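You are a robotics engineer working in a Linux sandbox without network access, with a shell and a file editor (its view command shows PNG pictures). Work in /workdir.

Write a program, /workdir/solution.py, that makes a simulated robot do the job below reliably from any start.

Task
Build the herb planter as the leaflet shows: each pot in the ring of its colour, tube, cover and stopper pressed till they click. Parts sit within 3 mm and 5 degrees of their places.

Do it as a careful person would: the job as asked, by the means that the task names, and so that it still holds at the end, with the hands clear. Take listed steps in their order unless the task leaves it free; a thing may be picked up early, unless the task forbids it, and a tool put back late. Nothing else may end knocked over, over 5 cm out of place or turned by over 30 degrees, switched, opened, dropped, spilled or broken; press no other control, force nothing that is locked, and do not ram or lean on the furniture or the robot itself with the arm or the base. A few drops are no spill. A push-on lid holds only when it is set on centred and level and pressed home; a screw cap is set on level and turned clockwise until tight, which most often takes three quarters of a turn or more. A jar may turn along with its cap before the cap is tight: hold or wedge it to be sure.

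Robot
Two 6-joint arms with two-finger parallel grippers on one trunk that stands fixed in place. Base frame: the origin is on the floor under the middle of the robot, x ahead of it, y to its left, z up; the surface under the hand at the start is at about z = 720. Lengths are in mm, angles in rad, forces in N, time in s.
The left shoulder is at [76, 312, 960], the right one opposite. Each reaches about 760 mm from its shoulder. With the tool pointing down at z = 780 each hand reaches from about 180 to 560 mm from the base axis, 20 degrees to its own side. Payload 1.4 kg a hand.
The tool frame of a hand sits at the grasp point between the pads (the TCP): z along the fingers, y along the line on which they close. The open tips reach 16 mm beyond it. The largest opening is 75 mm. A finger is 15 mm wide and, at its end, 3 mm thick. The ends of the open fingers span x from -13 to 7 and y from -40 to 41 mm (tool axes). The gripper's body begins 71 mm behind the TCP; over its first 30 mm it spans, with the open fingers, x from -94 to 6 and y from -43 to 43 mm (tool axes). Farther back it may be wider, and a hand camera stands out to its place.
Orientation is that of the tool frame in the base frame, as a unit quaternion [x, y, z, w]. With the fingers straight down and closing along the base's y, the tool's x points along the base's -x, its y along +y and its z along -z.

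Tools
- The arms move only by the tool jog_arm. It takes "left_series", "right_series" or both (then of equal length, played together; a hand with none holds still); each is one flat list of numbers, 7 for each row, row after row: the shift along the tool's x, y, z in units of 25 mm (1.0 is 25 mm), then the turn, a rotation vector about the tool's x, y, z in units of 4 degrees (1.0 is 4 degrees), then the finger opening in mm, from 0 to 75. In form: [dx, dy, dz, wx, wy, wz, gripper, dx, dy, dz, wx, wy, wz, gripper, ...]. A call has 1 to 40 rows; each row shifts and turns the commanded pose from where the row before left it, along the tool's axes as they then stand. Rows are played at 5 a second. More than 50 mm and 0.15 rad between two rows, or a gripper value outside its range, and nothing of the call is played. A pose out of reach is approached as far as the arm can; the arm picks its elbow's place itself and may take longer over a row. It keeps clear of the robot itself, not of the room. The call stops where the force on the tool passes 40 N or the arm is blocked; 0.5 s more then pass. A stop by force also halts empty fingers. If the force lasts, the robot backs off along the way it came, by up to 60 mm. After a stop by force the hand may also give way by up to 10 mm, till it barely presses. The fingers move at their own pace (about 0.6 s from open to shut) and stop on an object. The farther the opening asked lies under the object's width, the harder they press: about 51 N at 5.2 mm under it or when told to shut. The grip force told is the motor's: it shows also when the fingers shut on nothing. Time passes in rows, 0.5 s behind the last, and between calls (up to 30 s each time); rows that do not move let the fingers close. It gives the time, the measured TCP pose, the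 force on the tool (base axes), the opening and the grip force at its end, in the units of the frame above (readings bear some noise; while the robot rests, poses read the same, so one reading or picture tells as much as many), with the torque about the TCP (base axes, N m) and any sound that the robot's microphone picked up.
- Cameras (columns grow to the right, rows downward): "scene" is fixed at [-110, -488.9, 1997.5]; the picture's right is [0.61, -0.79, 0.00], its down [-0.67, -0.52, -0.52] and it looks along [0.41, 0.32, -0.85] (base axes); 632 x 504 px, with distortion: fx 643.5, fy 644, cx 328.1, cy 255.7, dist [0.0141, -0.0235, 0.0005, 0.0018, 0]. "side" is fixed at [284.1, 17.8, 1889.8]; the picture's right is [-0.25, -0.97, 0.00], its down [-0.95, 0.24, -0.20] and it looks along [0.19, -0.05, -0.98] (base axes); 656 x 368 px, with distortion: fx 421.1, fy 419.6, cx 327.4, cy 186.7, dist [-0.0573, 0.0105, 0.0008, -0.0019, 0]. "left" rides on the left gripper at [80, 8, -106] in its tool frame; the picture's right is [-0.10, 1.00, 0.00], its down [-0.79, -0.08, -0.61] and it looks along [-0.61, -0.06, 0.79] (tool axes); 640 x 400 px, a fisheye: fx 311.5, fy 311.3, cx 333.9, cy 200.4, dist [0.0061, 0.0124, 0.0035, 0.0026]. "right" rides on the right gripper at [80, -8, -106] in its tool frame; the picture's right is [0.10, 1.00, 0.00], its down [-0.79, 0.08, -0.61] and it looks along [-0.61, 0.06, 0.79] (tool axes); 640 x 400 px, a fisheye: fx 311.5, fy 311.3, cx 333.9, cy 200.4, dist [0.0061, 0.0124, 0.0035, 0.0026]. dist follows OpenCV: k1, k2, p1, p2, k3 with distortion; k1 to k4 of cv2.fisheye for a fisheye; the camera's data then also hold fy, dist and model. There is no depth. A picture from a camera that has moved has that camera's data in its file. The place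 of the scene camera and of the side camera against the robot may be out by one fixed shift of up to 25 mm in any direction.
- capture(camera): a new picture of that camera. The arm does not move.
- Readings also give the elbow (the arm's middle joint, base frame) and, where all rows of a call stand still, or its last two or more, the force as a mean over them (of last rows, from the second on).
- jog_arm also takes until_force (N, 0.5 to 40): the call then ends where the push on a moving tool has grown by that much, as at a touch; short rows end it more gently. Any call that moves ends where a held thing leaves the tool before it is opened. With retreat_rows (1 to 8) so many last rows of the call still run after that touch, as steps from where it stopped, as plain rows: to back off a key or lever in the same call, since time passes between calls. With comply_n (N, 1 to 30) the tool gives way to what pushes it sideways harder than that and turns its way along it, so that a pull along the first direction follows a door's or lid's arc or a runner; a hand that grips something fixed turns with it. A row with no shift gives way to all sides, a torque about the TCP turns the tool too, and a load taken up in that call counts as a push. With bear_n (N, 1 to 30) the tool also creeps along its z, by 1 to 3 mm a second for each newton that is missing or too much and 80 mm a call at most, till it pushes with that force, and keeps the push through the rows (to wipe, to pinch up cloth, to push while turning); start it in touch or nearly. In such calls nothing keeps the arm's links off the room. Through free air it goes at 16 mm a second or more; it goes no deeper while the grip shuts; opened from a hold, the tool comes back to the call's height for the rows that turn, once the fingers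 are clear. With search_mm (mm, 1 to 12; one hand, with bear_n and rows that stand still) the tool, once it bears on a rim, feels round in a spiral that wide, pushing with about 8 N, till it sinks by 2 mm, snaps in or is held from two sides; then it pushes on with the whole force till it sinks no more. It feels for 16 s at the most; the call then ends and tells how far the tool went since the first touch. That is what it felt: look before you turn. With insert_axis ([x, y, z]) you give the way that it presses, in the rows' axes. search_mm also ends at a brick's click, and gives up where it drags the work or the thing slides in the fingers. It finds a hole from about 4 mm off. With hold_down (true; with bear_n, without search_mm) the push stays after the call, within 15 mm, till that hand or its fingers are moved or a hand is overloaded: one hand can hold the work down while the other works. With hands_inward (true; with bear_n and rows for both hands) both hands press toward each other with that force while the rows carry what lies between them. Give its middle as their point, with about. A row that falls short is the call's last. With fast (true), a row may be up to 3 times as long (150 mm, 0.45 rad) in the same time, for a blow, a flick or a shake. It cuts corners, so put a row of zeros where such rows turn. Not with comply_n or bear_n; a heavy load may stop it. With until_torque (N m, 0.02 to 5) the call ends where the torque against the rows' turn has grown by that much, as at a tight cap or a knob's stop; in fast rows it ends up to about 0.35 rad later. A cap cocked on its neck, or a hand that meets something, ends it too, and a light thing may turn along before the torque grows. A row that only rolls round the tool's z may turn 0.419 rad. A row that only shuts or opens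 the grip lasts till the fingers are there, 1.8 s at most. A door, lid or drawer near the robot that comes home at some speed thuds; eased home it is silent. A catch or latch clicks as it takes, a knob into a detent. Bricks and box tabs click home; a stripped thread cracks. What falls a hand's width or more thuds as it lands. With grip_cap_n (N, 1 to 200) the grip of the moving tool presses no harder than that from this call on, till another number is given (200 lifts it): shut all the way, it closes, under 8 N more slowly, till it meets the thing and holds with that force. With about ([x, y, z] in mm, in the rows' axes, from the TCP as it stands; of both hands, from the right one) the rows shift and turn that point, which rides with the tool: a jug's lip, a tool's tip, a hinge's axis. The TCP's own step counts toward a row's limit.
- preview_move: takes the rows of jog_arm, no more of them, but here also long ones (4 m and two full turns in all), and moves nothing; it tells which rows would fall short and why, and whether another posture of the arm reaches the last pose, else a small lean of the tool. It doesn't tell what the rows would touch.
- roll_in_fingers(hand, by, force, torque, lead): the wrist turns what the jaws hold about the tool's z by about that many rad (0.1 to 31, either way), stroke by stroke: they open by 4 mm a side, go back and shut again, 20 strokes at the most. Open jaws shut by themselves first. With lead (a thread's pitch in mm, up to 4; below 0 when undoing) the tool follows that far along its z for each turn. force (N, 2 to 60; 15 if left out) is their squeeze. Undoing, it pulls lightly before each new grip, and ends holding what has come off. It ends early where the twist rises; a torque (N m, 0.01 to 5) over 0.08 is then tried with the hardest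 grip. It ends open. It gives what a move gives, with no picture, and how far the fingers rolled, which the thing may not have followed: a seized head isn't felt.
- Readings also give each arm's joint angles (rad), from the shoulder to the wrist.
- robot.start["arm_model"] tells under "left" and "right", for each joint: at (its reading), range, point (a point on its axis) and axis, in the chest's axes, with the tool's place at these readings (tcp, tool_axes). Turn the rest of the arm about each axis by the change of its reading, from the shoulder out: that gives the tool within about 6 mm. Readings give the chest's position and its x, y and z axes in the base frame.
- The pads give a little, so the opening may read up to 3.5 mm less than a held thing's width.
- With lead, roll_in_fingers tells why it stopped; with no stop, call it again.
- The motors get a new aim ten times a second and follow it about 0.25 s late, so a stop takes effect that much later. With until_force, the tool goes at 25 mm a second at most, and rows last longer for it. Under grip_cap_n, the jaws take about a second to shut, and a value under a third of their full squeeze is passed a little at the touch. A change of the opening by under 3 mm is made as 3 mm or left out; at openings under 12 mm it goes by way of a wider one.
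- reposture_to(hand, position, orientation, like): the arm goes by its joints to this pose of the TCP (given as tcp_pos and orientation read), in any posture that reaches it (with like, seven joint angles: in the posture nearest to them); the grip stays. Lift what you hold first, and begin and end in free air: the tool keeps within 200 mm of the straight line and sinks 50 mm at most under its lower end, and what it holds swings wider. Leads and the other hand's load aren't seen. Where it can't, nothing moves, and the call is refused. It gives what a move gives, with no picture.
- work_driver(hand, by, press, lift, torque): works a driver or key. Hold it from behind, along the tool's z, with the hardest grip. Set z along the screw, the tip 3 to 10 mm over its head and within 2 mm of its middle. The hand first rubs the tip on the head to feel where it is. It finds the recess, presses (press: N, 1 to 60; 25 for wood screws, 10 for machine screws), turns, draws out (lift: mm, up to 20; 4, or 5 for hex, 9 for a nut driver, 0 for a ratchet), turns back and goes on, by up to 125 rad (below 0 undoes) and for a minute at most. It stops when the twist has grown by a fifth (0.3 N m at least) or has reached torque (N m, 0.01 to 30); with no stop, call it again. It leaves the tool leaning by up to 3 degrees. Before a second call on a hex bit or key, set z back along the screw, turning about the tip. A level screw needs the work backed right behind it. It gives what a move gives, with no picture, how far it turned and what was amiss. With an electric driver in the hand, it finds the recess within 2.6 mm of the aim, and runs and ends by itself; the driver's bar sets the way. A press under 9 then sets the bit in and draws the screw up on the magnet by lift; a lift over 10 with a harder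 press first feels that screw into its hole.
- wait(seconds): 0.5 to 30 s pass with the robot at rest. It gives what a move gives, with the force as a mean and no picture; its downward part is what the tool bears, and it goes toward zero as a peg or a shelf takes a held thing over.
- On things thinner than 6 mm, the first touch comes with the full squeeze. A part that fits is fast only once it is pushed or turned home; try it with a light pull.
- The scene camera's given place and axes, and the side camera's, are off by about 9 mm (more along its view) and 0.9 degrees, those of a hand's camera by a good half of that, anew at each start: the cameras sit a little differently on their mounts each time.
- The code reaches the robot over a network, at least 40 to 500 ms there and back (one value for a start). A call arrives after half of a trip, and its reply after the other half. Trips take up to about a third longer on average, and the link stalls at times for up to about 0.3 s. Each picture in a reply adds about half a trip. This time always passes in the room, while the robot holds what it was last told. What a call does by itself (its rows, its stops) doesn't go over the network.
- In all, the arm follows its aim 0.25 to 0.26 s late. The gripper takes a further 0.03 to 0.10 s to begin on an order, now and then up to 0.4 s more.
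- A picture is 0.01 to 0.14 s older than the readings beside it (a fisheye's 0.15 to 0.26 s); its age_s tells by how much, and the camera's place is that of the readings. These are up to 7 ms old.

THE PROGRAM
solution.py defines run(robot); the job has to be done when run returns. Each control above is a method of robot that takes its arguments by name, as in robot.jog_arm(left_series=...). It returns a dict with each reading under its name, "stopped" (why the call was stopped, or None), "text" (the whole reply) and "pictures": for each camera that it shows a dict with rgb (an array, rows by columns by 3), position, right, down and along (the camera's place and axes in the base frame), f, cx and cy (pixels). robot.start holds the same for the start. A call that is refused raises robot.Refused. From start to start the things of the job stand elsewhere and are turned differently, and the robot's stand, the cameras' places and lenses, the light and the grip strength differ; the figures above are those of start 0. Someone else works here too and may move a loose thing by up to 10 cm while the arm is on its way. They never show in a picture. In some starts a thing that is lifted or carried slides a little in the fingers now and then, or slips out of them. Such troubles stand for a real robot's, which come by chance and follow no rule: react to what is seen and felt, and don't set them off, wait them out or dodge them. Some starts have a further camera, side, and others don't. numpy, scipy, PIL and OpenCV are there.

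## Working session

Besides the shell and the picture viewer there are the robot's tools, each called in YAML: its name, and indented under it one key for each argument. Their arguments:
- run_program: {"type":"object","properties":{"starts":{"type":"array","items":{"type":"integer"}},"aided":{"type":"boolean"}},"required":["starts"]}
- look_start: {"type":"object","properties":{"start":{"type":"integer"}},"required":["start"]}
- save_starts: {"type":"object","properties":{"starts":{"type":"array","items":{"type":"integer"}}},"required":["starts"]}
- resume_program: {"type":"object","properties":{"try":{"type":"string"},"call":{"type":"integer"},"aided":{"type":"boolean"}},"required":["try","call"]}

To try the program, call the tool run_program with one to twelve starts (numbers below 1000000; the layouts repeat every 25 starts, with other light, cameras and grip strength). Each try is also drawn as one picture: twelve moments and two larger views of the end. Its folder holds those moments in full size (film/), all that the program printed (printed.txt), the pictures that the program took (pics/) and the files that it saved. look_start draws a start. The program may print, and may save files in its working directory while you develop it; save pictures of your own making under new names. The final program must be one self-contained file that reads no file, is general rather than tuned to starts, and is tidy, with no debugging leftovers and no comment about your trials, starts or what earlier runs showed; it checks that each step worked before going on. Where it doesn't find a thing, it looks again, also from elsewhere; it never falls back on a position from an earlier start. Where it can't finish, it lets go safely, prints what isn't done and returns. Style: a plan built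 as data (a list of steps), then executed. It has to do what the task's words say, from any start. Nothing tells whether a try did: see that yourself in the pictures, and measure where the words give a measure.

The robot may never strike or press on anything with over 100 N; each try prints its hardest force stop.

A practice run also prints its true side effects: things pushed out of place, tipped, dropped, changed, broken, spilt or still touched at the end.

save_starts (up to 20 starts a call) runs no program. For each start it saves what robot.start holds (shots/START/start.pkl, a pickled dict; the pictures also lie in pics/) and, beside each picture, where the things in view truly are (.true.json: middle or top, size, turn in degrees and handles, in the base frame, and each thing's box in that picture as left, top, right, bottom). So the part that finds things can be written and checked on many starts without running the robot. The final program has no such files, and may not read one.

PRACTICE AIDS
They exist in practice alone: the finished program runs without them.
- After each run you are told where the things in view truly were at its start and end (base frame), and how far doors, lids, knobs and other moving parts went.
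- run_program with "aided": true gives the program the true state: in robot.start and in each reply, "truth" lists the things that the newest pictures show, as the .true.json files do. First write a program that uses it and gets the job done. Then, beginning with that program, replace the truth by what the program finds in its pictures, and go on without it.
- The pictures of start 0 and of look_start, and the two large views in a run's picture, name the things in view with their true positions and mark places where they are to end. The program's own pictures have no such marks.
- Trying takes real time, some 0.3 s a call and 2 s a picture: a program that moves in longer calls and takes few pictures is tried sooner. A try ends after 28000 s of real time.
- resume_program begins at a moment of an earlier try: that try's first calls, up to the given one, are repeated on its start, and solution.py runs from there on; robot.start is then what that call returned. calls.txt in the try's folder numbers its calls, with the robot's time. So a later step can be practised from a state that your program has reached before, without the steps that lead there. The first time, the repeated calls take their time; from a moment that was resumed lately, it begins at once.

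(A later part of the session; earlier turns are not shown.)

```bash
cd /workdir; sed -n 281,545p src/p8*
```

```text
        if not body.shape.topples and body.local[2, 2] > -0.6:
            self.hand_over(body, PARTS[body.name].grasps[:5])
        self.put_down(body.parent)
        self.locate(body)
        return True

    def fetch(self, body):
        """Pick a part up, or else make room for that.  Only where nothing else helps may the fingers brush past a thing."""
        usable = {arm: self.usable(arm, body) for arm in self.arms}
        choice = self.best_pick(body, usable)
        beside = [other for other in self.scene.known() if other.rolls and other is not body
                  and self.planner.gaps(other.local[None], other.shape.points, [(body.shape, self.scene.where(body))], False)[0] < 25]
        if choice is None and any(self.best_pick(body, usable, [other]) and self.stand_aside(other) for other in beside):
            return
        choice = choice or self.any_pick(body, 1) or self.any_pick(body, -3) or self.any_pick(body, -3, beside)
        if choice is None:
            raise Trouble(f"there is no way to grip the {body.name}")
        trace("fetch", body.name, choice.arm.name, choice.rating, choice.grasp.opening - choice.grasp.width, choice.tool[:3].T.ravel())
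        self.pick_up(body, choice)

    # ---- putting the parts in

    def over_seat(self, body, height, like=None):
        """The tool's pose that holds a part at a height over its seat."""
        seat = self.seat(body)
        if body.round:
            seat = spun_like(seat, self.scene.where(body) if like is None else like)
        return seat @ shift(z=height) @ inv(body.local)

    def watch(self, body, lookers):
        """Look at a held part and its host with some cameras."""
        host = self.scene[PARTS[body.name].host]
        self.scene.strain(lookers[0])
        self.check_hold(lookers[0], body, host)
        for arm in lookers[1:]:
            self.observe(arm, body, host)
        base = self.scene["planter" if body.name == "deck" else "deck"]
        if base.misses > 1 and (body.round or self.misfit(body).up > DECK_LIP + 4):
            raise Trouble(f"the {base.name} is not where it was")

    def touch_in(self, arm, body, lookers):
        """Get a round part started in its seat by light touches, correcting the aim by sight after each miss."""
        part, driver = PARTS[body.name], self.driver
        outward = unit((arm.tool[:3, 3] - link_frames(arm.side, arm.joints)[0][:3, 3]) * [1, 1, 0])
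        bias = 0.0
        for attempt in range(12):
            spiral = 0.3 * max(0, attempt - 3) * rot(Z * 2.4 * attempt) @ X
            aim = pose(bias * outward + spiral) @ self.over_seat(body, part.entry)
            tip = body.local[:3, 3]
            driver.settle(arm, shift(z=HOVER) @ aim, -Z, tip, 0.8 if part.tight else 1.5, joints=SIDEWAYS_JOINTS)
            driver.plunge(arm, aim, HOVER + 4, 5)
            before = (inv(self.seat(body)) @ self.scene.where(body))[:3, 3] - Z * part.entry
            self.watch(body, lookers)
            trace("peck", body.name, attempt, "bias %.1f" % bias, before, (inv(self.seat(body)) @ self.scene.where(body))[:3, 3] - Z * part.entry,
                  "%.1f" % (self.misfit(body).angle / DEG), driver.reply[arm.name + "_force"])
            drift = (self.scene.where(body)[:3, 3] - apply(aim, tip)) @ outward
            if body.locked or self.misfit(body).aside < (2.3 if part.tight else 6) + 2.5 * (self.depth(body) > 3.5):
                driver.push(arm, self.over_seat(body, part.entry - 11))
                self.watch(body, lookers)
                trace("  further", np.array(self.misfit(body)) / [1, 1, DEG] - [0, part.entry, 0], driver.reply[arm.name + "_force"])
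                if self.depth(body) > 4.5 or body.locked:
                    return
            bias = np.clip(bias - 0.5 * (drift + bias), -4, 4)
            self.lift(arm, HOVER)
            if not self.seatings(arm, body):
                raise Trouble(f"the {body.name} has turned in the fingers")
        raise Trouble(f"the {body.name} does not go in")

    def slide_in(self, arm, body, lookers):
        """Dip one corner of the deck into the planter, slide it against the walls and let the other corners down."""
        tips, driver, planter = PARTS[body.name].tips, self.driver, self.scene["planter"]
        for corner in tips[[3, 1, 3, 2, 1, 0]]:
            toward = np.sign(corner) * [1, 1, 0]
            dip = pose(corner) @ pose(R=rot(np.cross(Z, 0.5 * DECK_LIP * toward / np.abs(corner)))) @ pose(-corner)
            inside, against, level = (self.seat(body) @ pose(mm * toward + Z * z) @ tilt @ inv(body.local)
                                      for mm, z, tilt in ((-7, 0, dip), (8, 0, dip), (8, -5, np.eye(4))))
            driver.settle(arm, shift(z=HOVER) @ inside, -Z, apply(body.local, tips), 1.5, joints=SIDEWAYS_JOINTS)
            driver.plunge(arm, inside, HOVER + 4, 0)
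            trace("dipped", (apply(inv(self.seat(body)) @ self.scene.where(body), tips) - tips).ravel())
            driver.straight(arm, inside, against, speed=5)
            driver.straight(arm, against, level, speed=5)
            driver.rest()
            flat = levelled(self.scene.where(body), self.seat(body)[2, 3] - 3)
            driver.push(arm, flat @ inv(body.local), -7 * Z, apply(body.local, 20 * Y))
            self.scene.loosen(planter, planter.freedom(4))
            self.watch(body, lookers)
            trace("level", (apply(inv(self.seat(body)) @ self.scene.where(body), tips) - tips).ravel(), driver.reply[arm.name + "_force"])
            if abs(self.misfit(body).up) < 4.5:
                driver.push(arm, flat @ inv(body.local))
                return
            driver.straight(arm, arm.tool, self.over_seat(body, DECK_LIP + HOVER))
            self.watch(body, lookers)
        raise Trouble(f"the {body.name} does not go in")

    def drive_home(self, arm, body):
        """Lower a part that has entered its seat, pushing harder where it stops short, till it rests, clicks or slides."""
        part, driver = PARTS[body.name], self.driver
        force, height = 0, self.misfit(body).up
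        while not body.locked and height > -6 and force <= (GRIPPED_FORCE if part.clicks and height < 8 else GUIDING_FORCE):
            driver.push(arm, self.over_seat(body, max(height - 16, part.spare - 4)), -force * Z, body.local[:3, 3])
            last, height = height, self.misfit(body).up
            trace("home", body.name, force, np.array(self.misfit(body)) / [1, 1, DEG], driver.reply[arm.name + "_force"])
            if not part.clicks and height < part.spare + 2:
                break
            force += 6 * (height > last - 2.5)
        if force:
            driver.push(arm, self.over_seat(body, height + 0.15 * force - 2))

    def press_home(self, body):
        """Press on a part that stands in its seat with the fingertips till it clicks."""
        scene, driver, part = self.scene, self.driver, PARTS[body.name]
        choices = [choice for arm in self.arms for choice in self.choices(arm, body, scene.where(body), PRESSES[body.name], [backed_off(55)])]
        if not choices:
            raise Trouble(f"there is no way to press the {body.name}")
        choice = max(choices, key=lambda choice: choice.rating)
        arm, driver.pressed = choice.arm, body
        self.park(self.other(arm))
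        self.approach(body, choice)
        above = arm.tool
        try:
            driver.set_grip(arm, 0)
            for force in itertools.takewhile(lambda _: not body.locked, PRESS_FORCES):
                driver.push(arm, shift(z=-4 - max(0, self.misfit(body).up)) @ above, -force * Z, PAD)
                trace("press", body.name, force, apply(inv(self.seat(body)) @ arm.tool, PAD), driver.reply[arm.name + "_force"])
        finally:
            driver.relax(arm)
            driver.set_grip(arm, choice.grasp.opening)
            driver.straight(arm, arm.tool, above @ shift(z=-50))
            if body.locked:
                scene.put(body, scene[part.host], spun_like(part.seat, body.local), spread(0.3, 0.3))
        if not body.locked:
            raise Trouble(f"the {body.name} does not click")

    def bring_watcher(self, arm, body):
        """Bring an arm's camera to where it sees the way of a part into its seat; False if there is no such place."""
        part = PARTS[body.name]
        holder = [self.over_seat(body, part.entry + height) for height in (-12, 25)]
        if body.round:
            point = apply(self.seat(body), Z * part.entry)
        else:
            point = max(apply(self.seat(body), box((-126, 126), (0,), (-20,))), key=lambda end: arm.side * end[1])
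        return self.view(arm, body, point, 210, [body.parent.tool], holder, slant=25)

    def insert(self, arm, body, planned):
        part, helper = PARTS[body.name], self.other(arm)
        self.park(helper)
        self.move(arm, self.over_seat(body, part.entry + 30, planned @ body.local))
        self.watch(body, [arm])
        lookers = [arm] + [helper] * (part.tight and self.bring_watcher(helper, body))
        trace("lookers", len(lookers))
        self.driver.straight(arm, arm.tool, self.over_seat(body, part.entry + HOVER))
        self.watch(body, lookers)
        if not self.seatings(arm, body):
            raise Trouble(f"the {body.name} has slid in the fingers")
        self.driver.pressed = body if part.clicks else None
        if body.round:
            self.touch_in(arm, body, lookers)
            if part.entry > 15:
                self.park(helper)
                lookers = [arm]
            self.drive_home(arm, body)
        else:
            self.slide_in(arm, body, lookers)
        self.watch(body, lookers)
        self.leave_in_seat(arm, body)
        for looker in lookers:
            self.observe(looker, body, self.scene[part.host])
        trace("released", body.name, np.array(self.misfit(body)) / [1, 1, DEG])

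    def leave_in_seat(self, arm, body):
        scene, part = self.scene, PARTS[body.name]
        trace("before release", body.name, np.array(self.misfit(body)) / [1, 1, DEG])
        scene.attach(body, scene[part.host], (1.5, 1.5, 1.5 + part.spare), 60 / body.shape.radius)
        if body.locked or body.round and not part.clicks and self.misfit(body).up < part.spare + 4:
            scene.put(body, scene[part.host], spun_like(part.seat, body.local), spread(0.3, 0.3) if body.locked else spread(1.2, 1.5))
        self.release(arm, body)

    def join_deck_and_planter(self):
        """From now on the planter is followed by way of the deck, which shows better."""
        scene, deck, planter = self.scene, self.scene["deck"], self.scene["planter"]
        scene.attach(deck, None, 0, 0)
        scene.put(planter, deck, inv(PARTS["deck"].seat), spread(0.5, 0.2))
        planter.fixed, deck.floor = True, TABLE + PLANTER_HEIGHT - DECK_LIP
        deck.top = deck.floor + DECK_THICKNESS
        scene.expect(deck, levelled(deck.local, deck.top), ORIGIN[0], (50, 50, 0.5), (0.2, 0.2, 20))

    def fit(self, name):
        """Bring a part to its seat from wherever it is now."""
        body, base = self.scene[name], self.scene["planter" if name == "deck" else "deck"]
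        for _ in range(8):
            if base.misses and body.parent is not base:
                self.locate(base)
            if body.parent in self.arms:
                arm = body.parent
                choices = self.seatings(arm, body)
                if body.misses > 1:
                    self.put_down(arm)
                elif choices:
                    self.insert(arm, body, choices[0].tool)
                elif not (body.round and self.hand_over(body, self.usable(self.other(arm), body))):
                    self.put_down(arm)
            elif not self.sits(body):
                self.locate(body)
                if PARTS[name].clicks and self.depth(body) > PARTS[name].entry - 6:
                    self.press_home(body)
                elif not self.sits(body):
                    self.fetch(body)
            else:
                if name == "deck":
                    self.join_deck_and_planter()
                return
        raise Trouble(f"the {name} does not come to sit")

    def check_deck(self):
        """Measure anew whether the deck lies down in the planter, and lay it in again if it doesn't."""
        scene, deck, planter = self.scene, self.scene["deck"], self.scene["planter"]
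        if planter.fixed:
            scene.loosen(deck, deck.doubt((1, 1, 4), (1.5, 1.5, 0.3)))
            self.locate(deck)
            trace("deck check", apply(scene.where(deck), PARTS["deck"].tips)[:, 2] - deck.floor, deck.misses)
            if apply(scene.where(deck), PARTS["deck"].tips)[:, 2].max() > deck.floor + 5:
                planter.fixed = False
                scene.lay(planter, levelled(scene.where(planter), TABLE), 5)
                self.locate(planter)
        self.fit("deck")

    def check_pots(self):
        for colour in RINGS:
            self.locate(self.scene[colour + " pot"])
            trace("pot check", colour, np.array(self.misfit(self.scene[colour + " pot"])) / [1, 1, DEG])
            self.fit(colour + " pot")

    def recover(self):
        """After trouble: note what has fallen out of a hand, and bring the hands into free air."""
        driver = self.driver
        driver.rest()
        for arm in list(self.grasps):
            body = next(iter(self.planner.carried(arm)), None)
            if body is None:
                self.release(arm, None, (12,))
            elif body.locked:
                self.leave_in_seat(arm, body)
            elif not self.holds(arm):
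                self.note_loss(arm, body)
        for arm in sorted(self.arms, key=lambda arm: arm in self.grasps):
            if arm in self.grasps:
                self.lift(arm, max(45, 25 + self.depth(self.planner.carried(arm)[0])))
            elif self.planner.room(arm.tool[None], arm.opening, self.planner.obstacles(arm), 30.0)[0] < 25:
                driver.straight(arm, arm.tool, arm.tool @ shift(z=-45))
        if self.planner.spacing(self.arms[0].tool[None], self.arms[1].tool)[0] < 220:
            self.park(min(self.arms, key=lambda arm: arm in self.grasps))

    def clear_away(self):
        """Put down whatever is still held and take the hands out of the way."""
        for arm in list(self.grasps):
            self.put_down(arm)
        for arm in self.arms:
            self.park(arm)
```

```bash
cd /workdir; cat src/p4*
```

```text
# ---------------------------------------------------------------------------------- what is known of the scene

OFFSET_SD, PLAY_SD = 1.4 * DEG, 0.2 * DEG
TRACKED, FOUND, SURE = 0.55, 0.65, 0.8  # qualities of a fit
CONVINCING = 0.62  # score of a search
AREA = (190, 705), (-720, 620)


class Body:
    """A thing whose pose is estimated in its parent's frame (no parent: the base frame; no pose: not found yet).

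    It is first looked for in its area.  The slack (mm) is how far its shape may differ from the model.  The floor is
    the height that it stands on, if that is known; the top is the height at which it bears other things, if it does.
    """

    def __init__(self, name, shape, area=AREA, slack=0.2, fixed=False, floor=None, top=None):
        self.name, self.shape, self.area, self.slack = name, shape, area, slack
        self.fixed, self.floor, self.top = fixed, floor, top
        self.parent = self.local = self.states = None
        self.round, self.misses, self.locked = isinstance(shape, Lathe), 0, False

    @property
    def placed(self):
        return self.local is not None and (not isinstance(self.parent, Body) or self.parent.placed)

    @property
    def rolls(self):
        return self.round and self.placed and self.parent is None and abs(self.local[2, 2]) < 0.5

    def doubt(self, mm, degrees):
        """Covariance of its pose from standard deviations along and about its parent's axes."""
        return spread(mm, degrees, pose(self.shape.centre, self.local[:3, :3].T))

    def freedom(self, mm):
        """Covariance of a shift that it can have made: on the table it stays level, in a hand it may swivel."""
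        if self.parent is None:
            return self.doubt((mm, mm, 0.05 * mm), (0.03 * mm, 0.03 * mm, min(1.2, 80 / self.shape.radius) * mm))
        if isinstance(self.parent, Arm):
            return self.doubt((0.6 * mm, 0.1 * mm, 0.6 * mm), (0.3 * mm, 1.2 * mm, 0.3 * mm))
        return self.doubt(0.3 * mm, 0.4 * mm)


class Arm:
    """An arm whose true joint angles are the readings plus a fixed offset plus a play that varies as it moves."""

    def __init__(self, name):
        self.name, self.side = name, SIDE[name]
        self.camera = Body(name + " camera", None)
        self.error = np.zeros(12)
        self.states = self.joints = self.command = self.opening = self.grip = None

    @property
    def correction(self):
        return self.error[:6] + self.error[6:]

    @property
    def tool(self):
        return forward(self.side, self.joints + self.correction)

    def reading_for(self, T):
        return inverse(self.side, T) - self.correction

    def nominal_mount(self):
        s = self.side
        U, _, V = np.linalg.svd([[-0.098 * s, -0.7866, -0.610], [0.9951, -0.0785 * s, -0.059 * s], [0, -0.613, 0.790]])
        return pose((79.5, 7.65 * s, -106.3), U @ V)


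class Scene:
    """One Kalman filter for the arms' errors, the cameras' mounts and the poses of all things."""

    def __init__(self, arms, bodies):
        self.arms, self.bodies = arms, {body.name: body for body in bodies}
        self.posed = bodies + [arm.camera for arm in arms]
        size = 0
        for item in arms + self.posed:
            item.states = slice(size, size + (12 if item in arms else 6))
            size = item.states.stop
        self.P = np.zeros((size, size))
        for arm in arms:
            self.P[arm.states, arm.states] = np.diag(np.repeat([OFFSET_SD, PLAY_SD], 6) ** 2)
            self.put(arm.camera, arm, arm.nominal_mount(), spread(5, 0.35))

    def __getitem__(self, name):
        return self.bodies[name]

    def known(self):
        return [body for body in self.bodies.values() if body.placed]

    def frame(self, item):
        """Pose of an arm's tool or of a body, and the base-frame twist that each state's error gives it."""
        if item is None or isinstance(item, Arm):
            J = np.zeros((6, len(self.P)))
            if item is not None:
                J[:, item.states] = np.tile(joint_twists(item.side, item.joints + item.correction), 2)
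            return (np.eye(4) if item is None else item.tool), J
        T, J = self.frame(item.parent)
        T = T @ item.local
        J[:, item.states] = adjoint(T)
        return T, J

    def where(self, item):
        if item is None or isinstance(item, Arm):
            return np.eye(4) if item is None else item.tool
        return self.where(item.parent) @ item.local

    def relative(self, viewer, item):
        (A, JA), (B, JB) = self.frame(viewer), self.frame(item)
        return inv(A) @ B, adjoint(inv(B)) @ (JB - JA)

    def put(self, body, parent, local, covariance):
        body.parent, body.local = parent, local
        self.P[body.states, :] = self.P[:, body.states] = 0
        self.P[body.states, body.states] = covariance

    def lay(self, body, where, mm):
        """Note that a body was left on the table at about this pose."""
        self.put(body, None, where, 0)
        self.loosen(body, body.doubt(0.7, 0.3 if body.floor else 2) + body.freedom(mm))

    def attach(self, body, parent, mm, degrees):
        """Keep a body where it is but let it ride on another parent, with some fresh doubt about its pose."""
        body.local, H = self.relative(parent, body)
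        body.parent, rows = parent, H @ self.P
        self.P[body.states, :], self.P[:, body.states] = rows, rows.T
        self.P[body.states, body.states] = rows @ H.T
        self.loosen(body, body.doubt(mm, degrees))

    def loosen(self, body, covariance):
        self.P[body.states, body.states] += covariance

    def save(self):
        return self.P.copy(), [(arm.error.copy(), arm.joints) for arm in self.arms], [(b.parent, b.local) for b in self.posed]

    def recall(self, saved):
        self.P = saved[0].copy()
        for arm, (error, joints) in zip(self.arms, saved[1]):
            arm.error, arm.joints = error.copy(), joints
        for body, (parent, local) in zip(self.posed, saved[2]):
            body.parent, body.local = parent, local

    def follow(self, arm, joints):
        """Take a new joint reading; what was learnt of the play fades as the arm moves."""
        keep = 1.0 if arm.joints is None else np.exp(-np.abs(joints - arm.joints).max() / 0.15)
        play = slice(arm.states.start + 6, arm.states.stop)
        arm.joints = joints
        arm.error[6:] *= keep
        self.P[play, :] *= keep
        self.P[:, play] *= keep
        self.P[play, play] += np.eye(6) * (1 - keep**2) * PLAY_SD**2

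    def strain(self, arm):
        """Note that an arm has met or left a load, which changes its play."""
        play = slice(arm.states.start + 6, arm.states.stop)
        self.P[play, play] += np.eye(6) * (0.6 * PLAY_SD) ** 2

    def update(self, H, information, gradient):
        gain = self.P @ H.T @ np.linalg.inv(np.eye(6) + information @ H @ self.P @ H.T)
        change = gain @ gradient
        self.P -= gain @ information @ H @ self.P
        self.P = (self.P + self.P.T) / 2
        for arm in self.arms:
            arm.error += change[arm.states]
        for body in self.posed:
            if body.local is not None:
                body.local = body.local @ twist(change[body.states])

    def expect(self, body, local, point, mm, degrees):
        """Tell the filter a body's pose in its parent's frame, give or take so much along and about the parent's axes."""
        local = spun_like(local, body.local) if body.round else local
        information = np.linalg.inv(spread(mm, degrees, inv(body.local) @ pose(point)))
        H = np.zeros((6, len(self.P)))
        H[:, body.states] = np.eye(6)
        self.update(H, information, information @ untwist(inv(body.local) @ local))

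    def gripper_screens(self, arm, opening, back):
        T = back @ arm.tool
        return [(PALM, T, 2.0)] + [(shape, T @ shift(y=side * opening / 2), 1.2) for side, shape in FINGERS.items()]

    def screens(self, picture, body):
        """All that may hide a body in a picture."""
        back = inv(self.where(picture.arm.camera))
        screens = self.gripper_screens(picture.arm, picture.opening, back)
        for arm in self.arms:
            if arm is not picture.arm:
                screens += self.gripper_screens(arm, arm.opening, back) + [(CAMERA_MOUNT, back @ arm.tool, 0.0)]
        return screens + [(other.shape, back @ self.where(other), 1.0) for other in self.known()
                          if other is not body and "board" not in other.name]

    def absorb(self, picture, item, shape, fit):
        """Let a fit correct the estimate.  A good fit that is far off means that the thing has shifted."""
        expected, H = self.relative(picture.arm.camera, item)
        gradient = fit.information @ untwist(inv(expected) @ fit.pose) + fit.gradient
        slack = getattr(item, "slack", 0.15) * (1 + 6 * max(0, 0.9 - fit.quality))
        sight = np.r_[shape.centre - inv(fit.pose)[:3, 3], 0, 0, 0] * 0.5 * slack / shape.radius
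        misfit = spread(slack, slack / shape.radius / DEG, pose(shape.centre)) + np.outer(sight, sight)
        soften = np.linalg.inv(np.eye(6) + fit.information @ misfit)
        information, gradient = soften @ fit.information, soften @ gradient
        movable = isinstance(item, Body) and not item.fixed and not item.locked and fit.quality > FOUND
        for mm in (0, 2, 5, 12) if movable else (0,):
            extra = item.freedom(mm) if mm else np.zeros((6, 6))
            S = H @ self.P @ H.T + extra
            pull = np.linalg.solve(np.eye(6) + information @ S, gradient)
            trace("chi", item.name, mm, round(pull @ S @ pull), round(fit.quality, 2))
            if pull @ S @ pull < (14 if movable and mm < 12 else 30):
                if mm:
                    self.loosen(item, extra)
                self.update(H, information, gradient)
                return True
        return False

    def calibrate(self, picture):
        """Find the camera's mount from the open fingers."""
        shape = open_fingers_shape(picture.opening)
        expected, H = self.relative(picture.arm.camera, picture.arm)
        fits = []
        for depth in (0.93, 1.0, 1.07):
            start = picture.slide(shape, pose(expected[:3, 3] * depth, expected[:3, :3]), [], 36)
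            fits.append(picture.fit(shape, expected, H @ self.P @ H.T + spread(3, 0.1), [], start))
        best = max(fits, key=lambda fit: fit.quality if fit else 0)
        return best is not None and best.quality > FOUND and self.absorb(picture, picture.arm, shape, best)

    def track(self, picture, body):
        """Refine a body's pose where it is expected.  Gives the fit's quality: 0 if it isn't there, None if unseen."""
        self.follow(picture.arm, picture.joints)
        shape, screens = body.shape, self.screens(picture, body)
        expected, H = self.relative(picture.arm.camera, body)
        distance = norm(apply(expected, shape.centre))
        edges, seen = picture.visible_edges(shape, expected, screens)
        if len(edges) < 14 or seen < (0.12 if body.parent else 0.25) or distance > 330 + 2 * shape.radius:
            return None
        centred = adjoint(pose(-shape.centre))
        fits = []
        for mm in (1,) if body.fixed or body.locked else (1, 5):
            S = H @ self.P @ H.T + spread(0.5, 0.3, pose(shape.centre)) + body.freedom(mm)
            window = np.sqrt(np.linalg.eigvalsh((centred @ S @ centred.T)[:3, :3])[-1]) * 2.5 * picture.focal[0] / distance
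            fit = picture.fit(shape, expected, S, screens, picture.slide(shape, expected, screens, min(45, window + 3)))
            fits += [fit] if fit else []
            if fit and fit.quality > SURE:
                break
        best = max(fits, key=lambda fit: fit.quality - 0.03 * (fit is not fits[0]), default=None)
        if best and best.quality > TRACKED and self.absorb(picture, body, shape, best):
            return best.quality
        return 0 if seen > 0.45 else None

    def ground(self, points):
        """Height of what is under each point, and how sure that is."""
        height, doubt = np.full(len(points), TABLE), np.full(len(points), 0.7)
        for body in self.known():
            if body.top:
                local = apply(inv(self.where(body)), points)
                outside = (np.abs(local[:, :2]) - body.shape.corners[:, :2].max(0)).max(1)
                height[outside < 0] = body.top
                doubt[np.abs(outside) < 35] = 4.0
        return height, doubt

    def guesses(self, picture, body, area):
        """Resting poses of a body that suit a picture, as (score, pose), the best first."""
        shape, (colour, key, radius) = body.shape, body.shape.key
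        camera = self.where(picture.arm.camera)
        back = inv(camera)
        hidden = picture.hidden_map(self.gripper_screens(picture.arm, picture.opening, back))
        total = cv2.integral(picture.colour_map(COLOUR_INDEX[colour]) * ~hidden)
        step = float(np.clip(shape.radius / 15, 2.5, 8))
        grid = box(np.arange(*area[0], step), np.arange(*area[1], step), (TABLE,))
        grid = grid[norm(grid - camera[:3, 3]) < 480 + shape.radius]
        grid[:, 2] = body.floor or self.ground(grid)[0]
        found = []
        for rest, yaws in shape.rests:
            rest = pose(-apply(rest, key) * [1, 1, 0]) @ rest
            spots = apply(back, grid + apply(rest, key))
            pixels, half = picture.project(spots), np.maximum(2, radius * picture.focal[0] / norm(spots))
            (u0, v0), (u1, v1) = (np.clip(pixels + s * half[:, None], 0, [picture.width, picture.height]).astype(int).T
                                  for s in (-1, 1))
            share = (total[v1, u1] - total[v0, u1] - total[v1, u0] + total[v0, u0]) / (2 * half) ** 2
            likely = picture.inside(pixels) & (share > 0.08)
            tiles = np.floor(grid[:, :2] / (16 * step)) @ [1, 1000]
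            for tile in np.unique(tiles[likely]):
                chosen = np.flatnonzero(likely & (tiles == tile))
                places = grid[chosen[share[chosen] > 0.6 * share[chosen].max()]]
                middle = places.mean(0)
                for yaw in yaws:
                    placed = turn(Z, yaw) @ rest
                    T = back @ pose(middle) @ placed
                    edges = shape.outline(inv(T)[:3, 3])
                    edges = edges[::1 + len(edges) // 56]
                    points = apply(T, edges[:, POINT]) + ((places - middle) @ camera[:3, :3])[:, None]
                    gap = 1.5 + 0.6 * step * picture.focal[0] / norm(apply(T, shape.centre))
                    score = picture.match(picture.project(points), picture.trace(T, edges)[1], edges[:, COLOUR], gap, hidden)
                    found.append((score.max(), pose(places[score.argmax()]) @ placed))
        distinct = []
        for score, T in sorted(found, key=lambda guess: -guess[0])[:80]:
            probe = apply(T, shape.corners[[0, -1]])
            if score > 0.3 and all(norm(probe - apply(U, shape.corners[[0, -1]])).max() > 5 * step for _, U in distinct):
                distinct.append((score, T))
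        return distinct[:5]

    def resting_doubt(self, body, T):
        """Covariance of the pose of a body that was guessed to rest at T."""
        centre = apply(T, body.shape.centre)
        height, tilt = self.ground(centre[None])[1][0], 1.0 if T[2, 2] > 0.99 else 4.0
        if body.floor:
            height, tilt = 0.7, 0.3
        elif body.name == "deck":
            height, tilt = 3.0, 3.0
        return spread((25, 25, max(height, 0.5 * tilt)), (tilt, tilt, 15), inv(T) @ pose(centre))

    def sightings(self, picture, body, area):
        """Fits of a resting body anywhere in a picture, as (merit, guessed pose, picture, fit)."""
        self.follow(picture.arm, picture.joints)
        camera, J = self.frame(picture.arm.camera)
        screens = self.screens(picture, body)
        for _, T in self.guesses(picture, body, area):
            H = adjoint(inv(T)) @ J
            fit = picture.fit(body.shape, inv(camera) @ T, H @ self.P @ H.T + self.resting_doubt(body, T), screens,
                              reaches=(8, 7, 6, 5, 4, 3, 2, 2))
            if fit and fit.quality > FOUND and fit.seen > 0.3 and self.has_room(body, camera @ fit.pose):
                yield fit.quality * min(1, 0.6 + 0.5 * fit.seen) - norm(fit.pose[:3, 3]) / 4000, T, picture, fit

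    def search(self, pictures, body, area=AREA):
        """Look for a body in some pictures and put it where they agree best; tells how well they do, 0 if it is not found."""
        before = self.save()
        body.parent = body.local = None
        found = sorted((s for picture in pictures for s in self.sightings(picture, body, area)), key=lambda s: -s[0])
        best, tried = (0, before), []
        for _, T, picture, fit in found:
            probe = apply(T, [body.shape.centre, body.shape.centre + 40 * Z, body.shape.corners[0]])[:2 + (body.name == "deck")]
            if len(tried) == 5 or any(norm(probe - other).max() < 16 for other in tried):
                continue
            tried.append(probe)
            self.recall(before)
            self.follow(picture.arm, picture.joints)
            self.put(body, None, T, self.resting_doubt(body, T))
            if self.absorb(picture, body, body.shape, fit):
                marks = [fit.quality] + [self.track(other, body) for other in pictures if other is not picture]
                score = sum(max(mark, 0.35) - TRACKED for mark in marks if mark is not None)
                trace("candidate", body.name, probe[0].round(), T[:3, 2].round(1), round(float(score), 2), [m and round(float(m), 2) for m in marks])
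                best = max(best, (score, self.save()), key=lambda option: option[0])
        self.recall(best[1])
        return best[0]

    def sketch(self, pictures, body):
        """Find a big, coarsely known thing without letting it change any other estimate."""
        before = self.save()
        if self.search(pictures, body, body.area):
            where = body.local
            self.recall(before)
            self.put(body, None, where, 0)

    def has_room(self, body, T):
        """False for a sighting that runs into another thing, which would be that thing or its rim mistaken for this one."""
        centre = apply(T, body.shape.centre)
        return all(other.shape.distance(apply(inv(self.where(other)), centre)) > (0 if other.round else 6) for other in self.known()
                   if other is not body and (other.round or other.name == "planter" and body.round))
```

```bash
cd /workdir; cat rec.py t_job.py; cat rg.sh st.py sm.py th.py; ls runs | tail -12
```

```text
import pickle as _pk, traceback as _tb
np.set_printoptions(precision=2,suppress=True,linewidth=200)
class Rec:
    def __init__(s,r):
        s._r=r; s.start=r.start; s.Refused=r.Refused; s._f=open('calls.pkl','wb'); _pk.dump(('start',{},r.start),s._f); s._f.flush(); s.n=0; s.truth={t['name']:t for t in r.start.get('truth',[])}
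    def __getattr__(s,k):
        def f(**a):
            s.n+=1
            r=getattr(s._r,k)(**a); _pk.dump((k,a,r),s._f); s._f.flush()
            s.truth.update({t['name']:t for t in r.get('truth') or []})
            return r
        return f
_tf=None
def trace(*w):
    global _tf
    if _tf is None: _tf=open('trace.txt','w',buffering=1)
    print('[%d]'%(Rec.me.n if hasattr(Rec,'me') else 0),*w,file=_tf)
_i=Rec.__init__
def _init(s,r): _i(s,r); Rec.me=s
Rec.__init__=_init
_pi=Picture.__init__
def _pinit(s,d,arm): _pi(s,d,arm); s.n=Rec.me.n
Picture.__init__=_pinit
_tk=Scene.track; _kf=None
def _track(sc,pic,body):
    global _kf
    if _kf is None: _kf=open('tracks.pkl','wb')
    sc.follow(pic.arm,pic.joints); ex,H=sc.relative(pic.arm.camera,body); S=H@sc.P@H.T+spread(.5,.3,pose(body.shape.centre))+body.freedom(1)
    names={id(PALM):'PALM',id(CAMERA_MOUNT):'CAMERA_MOUNT',id(FINGERS[1]):'F1',id(FINGERS[-1]):'F-1',id(FOREARM):'FOREARM',id(WRIST):'WRIST',**{id(b.shape):b.name for b in sc.bodies.values()}}
    scr=[(names.get(id(s)),T,m) for s,T,m in sc.screens(pic,body)]
    q=_tk(sc,pic,body)
    if pic.n==Rec.me.n: _pk.dump(dict(n=pic.n,name=body.name,ex=ex,S=S,scr=scr,q=q,T=sc.relative(pic.arm.camera,body)[0],parent=getattr(body.parent,'name',None),arm=pic.arm.name),_kf); _kf.flush()
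    return q
Scene.track=_track
_TRUE={'planter':'teal planter','deck':'planter deck','orange pot':'basil pot','purple pot':'purple basil pot','yellow pot':'oregano pot','float':'level float','tube':'gauge tube','cover':'gauge cover','stopper':'filler stopper'}
_tr=trace
def trace(*w):
    if w[0]=='released' and Rec.me.truth:
        w+=tuple(' T:%s %s y%d t%d'%(n,t['centre'],t['yaw'],t['tilt']) for n in (w[1],PARTS[w[1]].host) for t in [Rec.me.truth.get(_TRUE[n])] if t)
    _tr(*w)
_run=run
def run(robot):
    import time
    t=time.time()
    try: _run(Rec(robot))
    finally: trace('real time',round(time.time()-t),'cpu',round(time.process_time()))
#!/bin/bash
# rg.sh RUN FROM TO [exclude-regex] [width]
awk -F'[][]' -v a=$2 -v b=$3 '$2>=a && $2<=b' /workdir/runs/$1/trace.txt | grep -v "\] chi\|candidate\|${4:-settle\|observe}" | sed 's/np.float64(\(-\?[0-9]*\.[0-9][0-9]\?\)[0-9e-]*)/\1/g; s/\(\.[0-9][0-9]\)[0-9]\+/\1/g; s/  */ /g' | cut -c1-${5:-170}
# st.py RUN... : why calls were stopped
import pickle,sys,glob,re
for run in [r for a in sys.argv[1:] for r in sorted(glob.glob('/workdir/runs/'+a+('*' if '_' not in a else '')))]:
    f=open(run+'/calls.pkl','rb'); i=-1
    try:
        while True:
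            k,a,r=pickle.load(f); i+=1; t=r.get('text','')
            m=re.search(r'(left|right) hand out of reach.*?\((.*?)\)',t)
            if k!='start' and (m or r.get('stopped')):
                h='left' if 'left_series' in a else 'right'
                print(run[-11:],i,h,len(a.get(h+'_series',[]))//7,r.get('stopped') or '',m[2] if m else '',[round(x) for x in r[h+'_tcp_pos']],r[h+'_joint angles'])
    except EOFError: pass
# sm.py RUN... : one-line-per-step summary
import sys,re,glob
for run in [r for a in sys.argv[1:] for r in sorted(glob.glob('/workdir/runs/'+a+('*' if '_' not in a else '')))]:
    out=[];cur=[];p=0;lv=0
    for l in open(run+'/trace.txt'):
        m=re.match(r'\[(\d+)\] (\S+) ?(.*)',l)
        if not m:
            if 'Error' in l: cur.append('EXC '+l.strip()[:80])
            continue
        n,k,r=m.groups()
        if k=='peck': p+=1
        elif k=='level': lv+=1
        elif k=='fetch': cur.append('f'+re.search(r'(left|right)',r)[1][0])
        elif k=='meeting': cur.append('H')
        elif k=='press': cur.append('P'+r.split()[1])
        elif k=='lookers' and r=='1' and len(out)<7: cur.append('noW')
        elif k=='heard/stopped' and not r.startswith('snap None') and "['snap'] None" not in r: cur.append('<%s %s>'%(n,'left tool' if 'left the tool' in r else r[:50]))
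        elif k=='TROUBLE': cur.append('!%s:%s'%(n,r[r.rindex('the '):][4:34].strip() if 'the ' in r else r))
        elif k=='DONE':
            w=r.split(); name={'find':'find','draw':'draw','lay':'deck','take':'end','check':'chk'}.get(w[0],w[2] if len(w)>2 else r)
            out.append('%s@%s %s%s'%(name,n,' '.join(cur),' p%d'%(p+lv) if p+lv else '')); cur=[];p=lv=0
        elif k=='real': out.append(' '.join(cur)+r)
    print(run.split('/')[-1],' | '.join(o.strip() for o in out))
# th.py RUN name... : when things truly moved
from lib import *
import sys
C=calls(sys.argv[1]); last={}
for n,(k,a,r) in enumerate(C):
    for t in r.get('truth') or []:
        for name in sys.argv[4:]:
            if t['name']==TRUE[name]:
                v=np.array([*t['centre'],t['tilt']])
                if int(sys.argv[2])<=n<=int(sys.argv[3]) and (name not in last or np.abs(v-last[name]).max()>1.5): print(n,name,*v.astype(int),'yaw',int(t['yaw']),end=' | '); last[name]=v
025_start23
025_start3
025_start8
026_start0
027_start1
027_start10
027_start12
027_start13
027_start14
027_start4
027_start6
027_start9
```

```bash
cd /workdir; cat src/p2* | sed -n 1,280p
```

```text
# ------------------------------------------------------------------------------------------------- shapes

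# Hue, its half width (degrees), saturation range and brightness range (relative to the gripper's grey).
COLOURS = {
    "teal": (164, 24, 0.07, 9, 0.1, 99), "blue": (137, 16, 0.33, 9, 0.3, 99), "purple": (70, 34, 0.18, 9, 0.2, 99),
    "orange": (-32, 18, 0.42, 9, 0.2, 99), "yellow": (-80, 18, 0.45, 9, 0.2, 99), "wood": (-53, 28, 0.12, 1.1, 0.3, 99),
    "red": (3, 20, 0.40, 9, 0.2, 99), "slate": (125, 80, 0.04, 0.42, 0.2, 2.2), "white": (0, 360, -1, 0.26, 1.7, 99),
    "grey": (0, 360, -1, 0.40, 0.1, 1.9),
}
COLOUR_INDEX = {name: i for i, name in enumerate(COLOURS)}
COLOUR_TABLE = np.array(list(COLOURS.values()), np.float32)
SHADED_TABLE = COLOUR_TABLE * np.array([1, 1.3, 0.6, 1.2, 0.4, 1], np.float32)

# Columns of an edge table: point, tangent, direction away from the coloured side, normals of the two faces
# that meet there (the same one twice for a mark on a face), colour indices of these faces.
POINT, TANGENT, OUT, FACE, OTHER, COLOUR, OTHER_COLOUR = (*(slice(i, i + 3) for i in range(0, 15, 3)), 15, 16)


def edge_table(points, tangent, out, face, other, *colours):
    table = np.empty((len(points), 17))
    for column, value in zip((POINT, TANGENT, OUT, FACE, OTHER), (points, tangent, out, face, other)):
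        table[:, column] = value
    table[:, COLOUR:] = [COLOUR_INDEX[colour] for colour in colours]
    return table


def along(a, b, step):
    a, b = np.asarray(a, float), np.asarray(b, float)
    n = max(1, int(norm(b - a) / step))
    return a + (np.arange(n)[:, None] + 0.5) / n * (b - a)


def straight_edge(a, b, face, other, colour, step, out=None):
    out = unit(np.add(face, other)) if out is None else out
    return edge_table(along(a, b, step), unit(np.subtract(b, a)), out, face, other, colour)


def round_edge(centre, radius, out, face, other, colour, step, other_colour=None):
    """Circle about z; the three directions are given as (radial, axial)."""
    a = np.linspace(0, 2 * np.pi, max(12, int(2 * np.pi * radius / step)), endpoint=False)
    radial = np.stack([np.cos(a), np.sin(a), 0 * a], 1)
    directions = [radial * r + Z * z for r, z in (out, face, other)]
    return edge_table(centre + radius * radial, np.cross(Z, radial), *directions, colour, other_colour or colour)


def box(*ranges):
    return np.array(list(itertools.product(*ranges)), float)


def box_edges(xs, ys, zs, colour, step):
    corners = box(xs, ys, zs)
    edges = []
    for a, b in itertools.combinations(corners, 2):
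        if np.count_nonzero(a != b) == 1:
            faces = np.diag(np.sign(a - corners.mean(0)))[a == b]
            edges.append(straight_edge(a, b, *faces, colour, step))
    return edges


def frustum(z0, r0, z1, r1, sides=16):
    a = np.linspace(0, 2 * np.pi, sides, endpoint=False)
    return np.vstack([np.stack([r * np.cos(a), r * np.sin(a), z + 0 * a], 1) for z, r in ((z0, r0), (z1, r1))])


class Shape:
    """A union of convex pieces, with the edges that a camera can see on it.

    The key (colour, point, radius) is a patch by which to spot it.  Each rest (pose, yaws) is a way in which it
    can stand or lie on the plane z = 0, with the turns about the vertical that look different.  A stubby shape has
    much the same outline either way up, so its shading counts too.
    """

    stubby = topples = False

    def __init__(self, pieces, edges=(), key=None, rests=()):
        self.key, self.rests = key, rests
        self.edges = np.vstack(edges) if len(edges) else np.empty((0, 17))
        self.pieces = pieces
        self.corners = np.vstack(pieces)
        self.centre = (self.corners.min(0) + self.corners.max(0)) / 2
        self.radius = norm(self.corners - self.centre).max()
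        planes = [np.unique(ConvexHull(piece).equations.round(5), axis=0) for piece in pieces]
        self.planes = np.array([np.resize(p, (max(map(len, planes)), 4)) for p in planes])

    def surface(self, step):
        """Points on the surface, about a step apart."""
        points = [self.corners]
        for piece in self.pieces:
            for a, b, c in piece[ConvexHull(piece).simplices]:
                n = int(max(norm(b - a), norm(c - a), norm(c - b)) / step * 1.5) + 1
                points.append([a + (b - a) * i / n + (c - a) * j / n for i in range(n + 1) for j in range(n + 1 - i)])
        points = np.vstack(points)
        return points[np.unique(np.round(points / step), axis=0, return_index=True)[1]]

    @cached_property
    def points(self):
        return self.surface(max(6, self.radius / 9))

    @cached_property
    def padded(self):
        twin = copy.copy(self)
        twin.planes = self.planes - [0, 0, 0, 2.5]
        return twin

    def distance(self, points):
        heights = points @ self.planes[..., :3].reshape(-1, 3).T + self.planes[..., 3].ravel()
        return heights.reshape(*points.shape[:-1], *self.planes.shape[:2]).max(-1).min(-1)

    def crossings(self, eye, points, grow=0.0):
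        """Fractions of the way from the eye to each point at which the ray passes each face inward and enters each piece."""
        normals = self.planes[..., :3]
        rate = ((points - eye) @ normals.reshape(-1, 3).T).reshape(len(points), *normals.shape[:2]) + 1e-9
        t = (grow - normals @ eye - self.planes[..., 3]) / rate
        faces = np.where(rate < 0, t, 0)
        enter, leave = faces.max(-1), np.where(rate > 0, t, np.inf).min(-1)
        return faces, np.where(enter < leave, enter, np.inf)

    def first_hit(self, eye, points, grow=0.0):
        return self.crossings(eye, points, grow)[1].min(-1)

    def normals_seen(self, eye, points):
        faces, pieces = self.crossings(eye, points)
        piece = pieces.argmin(-1)
        return self.planes[piece, faces[np.arange(len(points)), piece].argmax(-1), :3] * np.isfinite(pieces).any(-1)[:, None]

    def outline(self, eye):
        view = unit(eye - self.edges[:, POINT])
        a, b = (np.sum(view * self.edges[:, column], 1) for column in (FACE, OTHER))
        shown = np.where(a == b, a > 0.17, a * b < 0)
        edges = self.edges[shown]
        edges[:, COLOUR] = np.where(a[shown] > 0, edges[:, COLOUR], edges[:, OTHER_COLOUR])
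        return edges

    def unhidden_outline(self, eye):
        edges = self.outline(eye)
        hit = self.first_hit(eye, edges[:, POINT] + edges[:, OUT])
        mark = np.all(edges[:, FACE] == edges[:, OTHER], 1)
        return edges[np.where(mark, hit > 0.97, np.isinf(hit))]


class Lathe(Shape):
    """A round part: a profile of (height, radius, colour of the stretch above) about z."""

    def __init__(self, profile, key, extra_pieces=(), extra_edges=(), step=2.0, stands_on_top=False):
        self.height = profile[-1][0]
        self.stubby, self.topples = self.height < 2 * max(r for _, r, _ in profile), self.height > 6 * profile[0][1]
        ring = np.array([(0, 0)] + [(r, z) for z, r, _ in profile] + [(0, self.height)], float)
        normals = unit(np.diff(ring, axis=0)[:, ::-1] * [1, -1])
        pieces, edges, walls = list(extra_pieces), list(extra_edges), []
        for i, (z, r, tint) in enumerate(profile):
            below, above = normals[i], normals[i + 1]
            bend = below[0] * above[1] - below[1] * above[0]
            if bend > 0.1:
                edges.append(round_edge(Z * z, r, unit(below + above), below, above, profile[max(0, i - 1)][2], step, tint))
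            if i + 1 < len(profile) and profile[i + 1][0] > z:
                z1, r1, _ = profile[i + 1]
                pieces.append(frustum(z, r, z1, r1))
                if z1 - z > 2.5:
                    walls += [(*p, *above, COLOUR_INDEX[tint]) for p in along((r, z), (r1, z1), step)]
        self.walls = np.array(walls * 2)
        self.sides = np.repeat([1, -1], len(walls))
        rests = [(np.eye(4), [0.0])] + [(shift(z=self.height) @ turn(Y, np.pi), [0.0])] * stands_on_top
        hull = ConvexHull(ring)
        for ends, (nr, nz, offset) in zip(hull.simplices, hull.equations):
            if nr > 0.5 and np.ptp(ring[ends, 1]) > 0.4 * self.height:
                rests.append((shift(z=-offset) @ turn(Y, np.arctan2(nr, -nz)), np.arange(0, 360, 10) * DEG))
        super().__init__(pieces, edges, key, rests)

    def outline(self, eye):
        r, z, nr, nz, colour = self.walls.T
        cosine = (r - nz * (eye[2] - z) / nr) / (norm(eye[:2]) + 1e-6)
        a = np.arctan2(eye[1], eye[0]) + self.sides * np.arccos(np.clip(cosine, -1, 1))
        c, s = np.cos(a), np.sin(a)
        n = np.stack([nr * c, nr * s, nz], 1)
        walls = np.column_stack([r * c, r * s, z, -nz * c, -nz * s, nr, n, n, -n, colour, colour])
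        return np.vstack([super().outline(eye), walls[np.abs(cosine) < 0.98]])


DECK_THICKNESS, DECK_LIP = 16.0, 8.0
PLANTER_HEIGHT = 70.0
RINGS = {"orange": (-48, -16), "purple": (19, -16), "yellow": (86, -16)}
TUBE_HOLE, STOPPER_HOLE = (-100, 22), (-100, -28)
FLOAT_HOLDER = (10, 80, 10)


def deck_shape():
    edges = []
    for colour, (x, y) in RINGS.items():
        edges.append(round_edge((x, y, 0), 31, (1, 0), (0, 1), (0, 1), colour, 5))
        edges.append(round_edge((x, y, 0), 23.5, (-1, 0), (0, 1), (0, 1), colour, 5))
    for (x, y), radius in ((TUBE_HOLE, 13.3), (STOPPER_HOLE, 10.3)):
        edges.append(round_edge((x, y, 0), radius, (-1, 0), (0, 1), (0, 1), "wood", 3))
    corners = np.array([(-125, -58, 0), (125, -58, 0), (125, 58, 0), (-125, 58, 0)], float)
    for a, b in zip(corners, np.roll(corners, -1, 0)):
        out = np.cross(unit(b - a), Z)
        edges.append(straight_edge(a, b, Z, out, "wood", 7))
    plate, rail = box((-125, 125), (-58, 58), (DECK_LIP - DECK_THICKNESS, 0)), box((-78, 120), (40, 54), (0, 26.5))
    lip = box((-118, 118), (-51, 51), (-DECK_THICKNESS, 0))
    return Shape([plate, rail, lip], edges, ("purple", (*RINGS["purple"], 0), 31),
                 [(shift(z=DECK_THICKNESS), np.arange(0, 360, 4) * DEG)])


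def planter_shape():
    xs, ys, zs = (-125, 125), (-58, 58), (0, PLANTER_HEIGHT)
    walls = [box(xs, (s * 52, s * 58), zs) for s in (1, -1)] + [box((s * 119, s * 125), ys, zs) for s in (1, -1)]
    return Shape(walls + [box(xs, ys, (0, 3))], box_edges(xs, ys, zs, "teal", 6), ("teal", (0, 0, 50), 50),
                 [(np.eye(4), np.arange(-178, 2, 4) * DEG)])


def board_shape():
    size = (-135, 135), (-160, 160), (0, 10)
    return Shape([box(*size)], box_edges(*size, "slate", 10), ("slate", (0, 0, 10), 130),
                 [(np.eye(4), np.arange(-132, -45, 3) * DEG)])


def pot_shape(colour):
    profile = [(0, 19, colour), (42, 23, colour), (42, 27, colour), (60.3, 27, colour)]
    plant = [frustum(60, 12, 76, 22, 8), frustum(76, 22, 94, 16, 8)]
    soil = round_edge(Z * 60.3, 23.9, (-1, 0), (0, 1), (0, 1), colour, 4)
    return Lathe(profile, (colour, (0, 0, 30), 22), plant, [soil], step=3)


def tube_shape():
    profile = [(0, 11), (2.2, 13), (60, 13), (60, 16), (75, 16), (75, 13), (85, 13), (86, 12)]
    return Lathe([(z, r, "white") for z, r in profile], ("white", (0, 0, 43), 13))


def cover_shape():
    profile = [(0, 16.6, "white"), (0.4, 17, "blue"), (10.5, 17, "white"), (45, 17, "white"), (49, 14, "white")]
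    band = round_edge(Z * 10.5, 17, (0, 1), (1, 0), (1, 0), "blue", 2)
    return Lathe(profile, ("blue", (0, 0, 6), 16), extra_edges=[band], stands_on_top=True)


def stopper_shape():
    profile = [(0, 8.7), (1.3, 10), (9.3, 10), (9.3, 13.5), (21, 13.5), (23, 11)]
    return Lathe([(z, r, "blue") for z, r in profile], ("blue", (0, 0, 14), 11), stands_on_top=True)


def float_shape():
    cork = [(0, 7.7, "wood"), (0.8, 8.5, "wood"), (35.3, 8.5, "wood"), (38, 6, "wood")]
    profile = cork + [(38, 3, "red"), (84, 3, "red"), (84, 7, "red"), (96.5, 7, "red"), (98, 5.5, "red")]
    return Lathe(profile, ("red", (0, 0, 91), 7))


def cups_shape():
    """The two low holders that stand on the parts board, in its frame."""
    return Shape([frustum(0, 14, 10, 14) + FLOAT_HOLDER, frustum(0, 19.5, 18, 19.5) + (105, 99, 10)])


def finger_pieces(side):
    """One finger, with the middle of its pad at the origin and its back toward side * y."""
    levels = [(16, -6, 5.2, 0, 2.7), (-13.5, -31, 7.3, 0.7, 6.4), (-43, -56, 8, 2.3, 18), (-57, -68, 8, 3, 18)]
    slabs = [box((x0, x1), (side * y0, side * y1), (z,)) for z, x0, x1, y0, y1 in levels]
    return [np.vstack(pair) for pair in zip(slabs, slabs[1:])]


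def open_fingers_shape(opening):
    """The edges that a hand camera sees of its own open fingers."""
    outer = [(5.24, 2.74, 16.13), (7.24, 6.33, -13.49), (8.13, 17.83, -43.2)]
    inner = [(4.77, 0.11, 15.96), (-5.75, 0.07, 15.96), (-18.34, 0.0, 1.28), (-42.29, 1.39, -27.0)]
    edges = []
    for side in (1, -1):
        for line, out, step in ((outer, Y * side, 2.5), (inner, -Y * side, 2.5), ([inner[0], outer[0]], Z, 0.7)):
            line = (np.array(line) + Y * opening / 2) * [1, side, 1]
            edges += [straight_edge(a, b, X, -X, "grey", step, out)[1:-1] for a, b in zip(line, line[1:])]
    shape = Shape([box((-1, 1), (-1, 1), (-1, 1))], edges)
    shape.unhidden_outline = lambda eye: shape.edges
    return shape


FINGERS = {side: Shape(finger_pieces(side)) for side in (1, -1)}
PALM = Shape([box((-10, 9), (-43, 43), (-72, -50)), box((-94, -60), (-43, 43), (-72, -45)),
              box((-94, 8), (-43, 43), (-82, -60)), apply(shift(-44), frustum(-200, 33, -80, 33, 8))])
CAMERA_MOUNT = Shape([box((64, 104), (-24, 24), (-136, -92)), box((-20, 80), (-20, 20), (-140, -112))])

FOREARM = Shape([np.vstack([box((-35, 35), (-38, 38), (-35, 35)), box((215, 275), (-35, 35), (30, 90))])])
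WRIST = Shape([box((-35, 35), (-38, 38), (-105, 30))])
```

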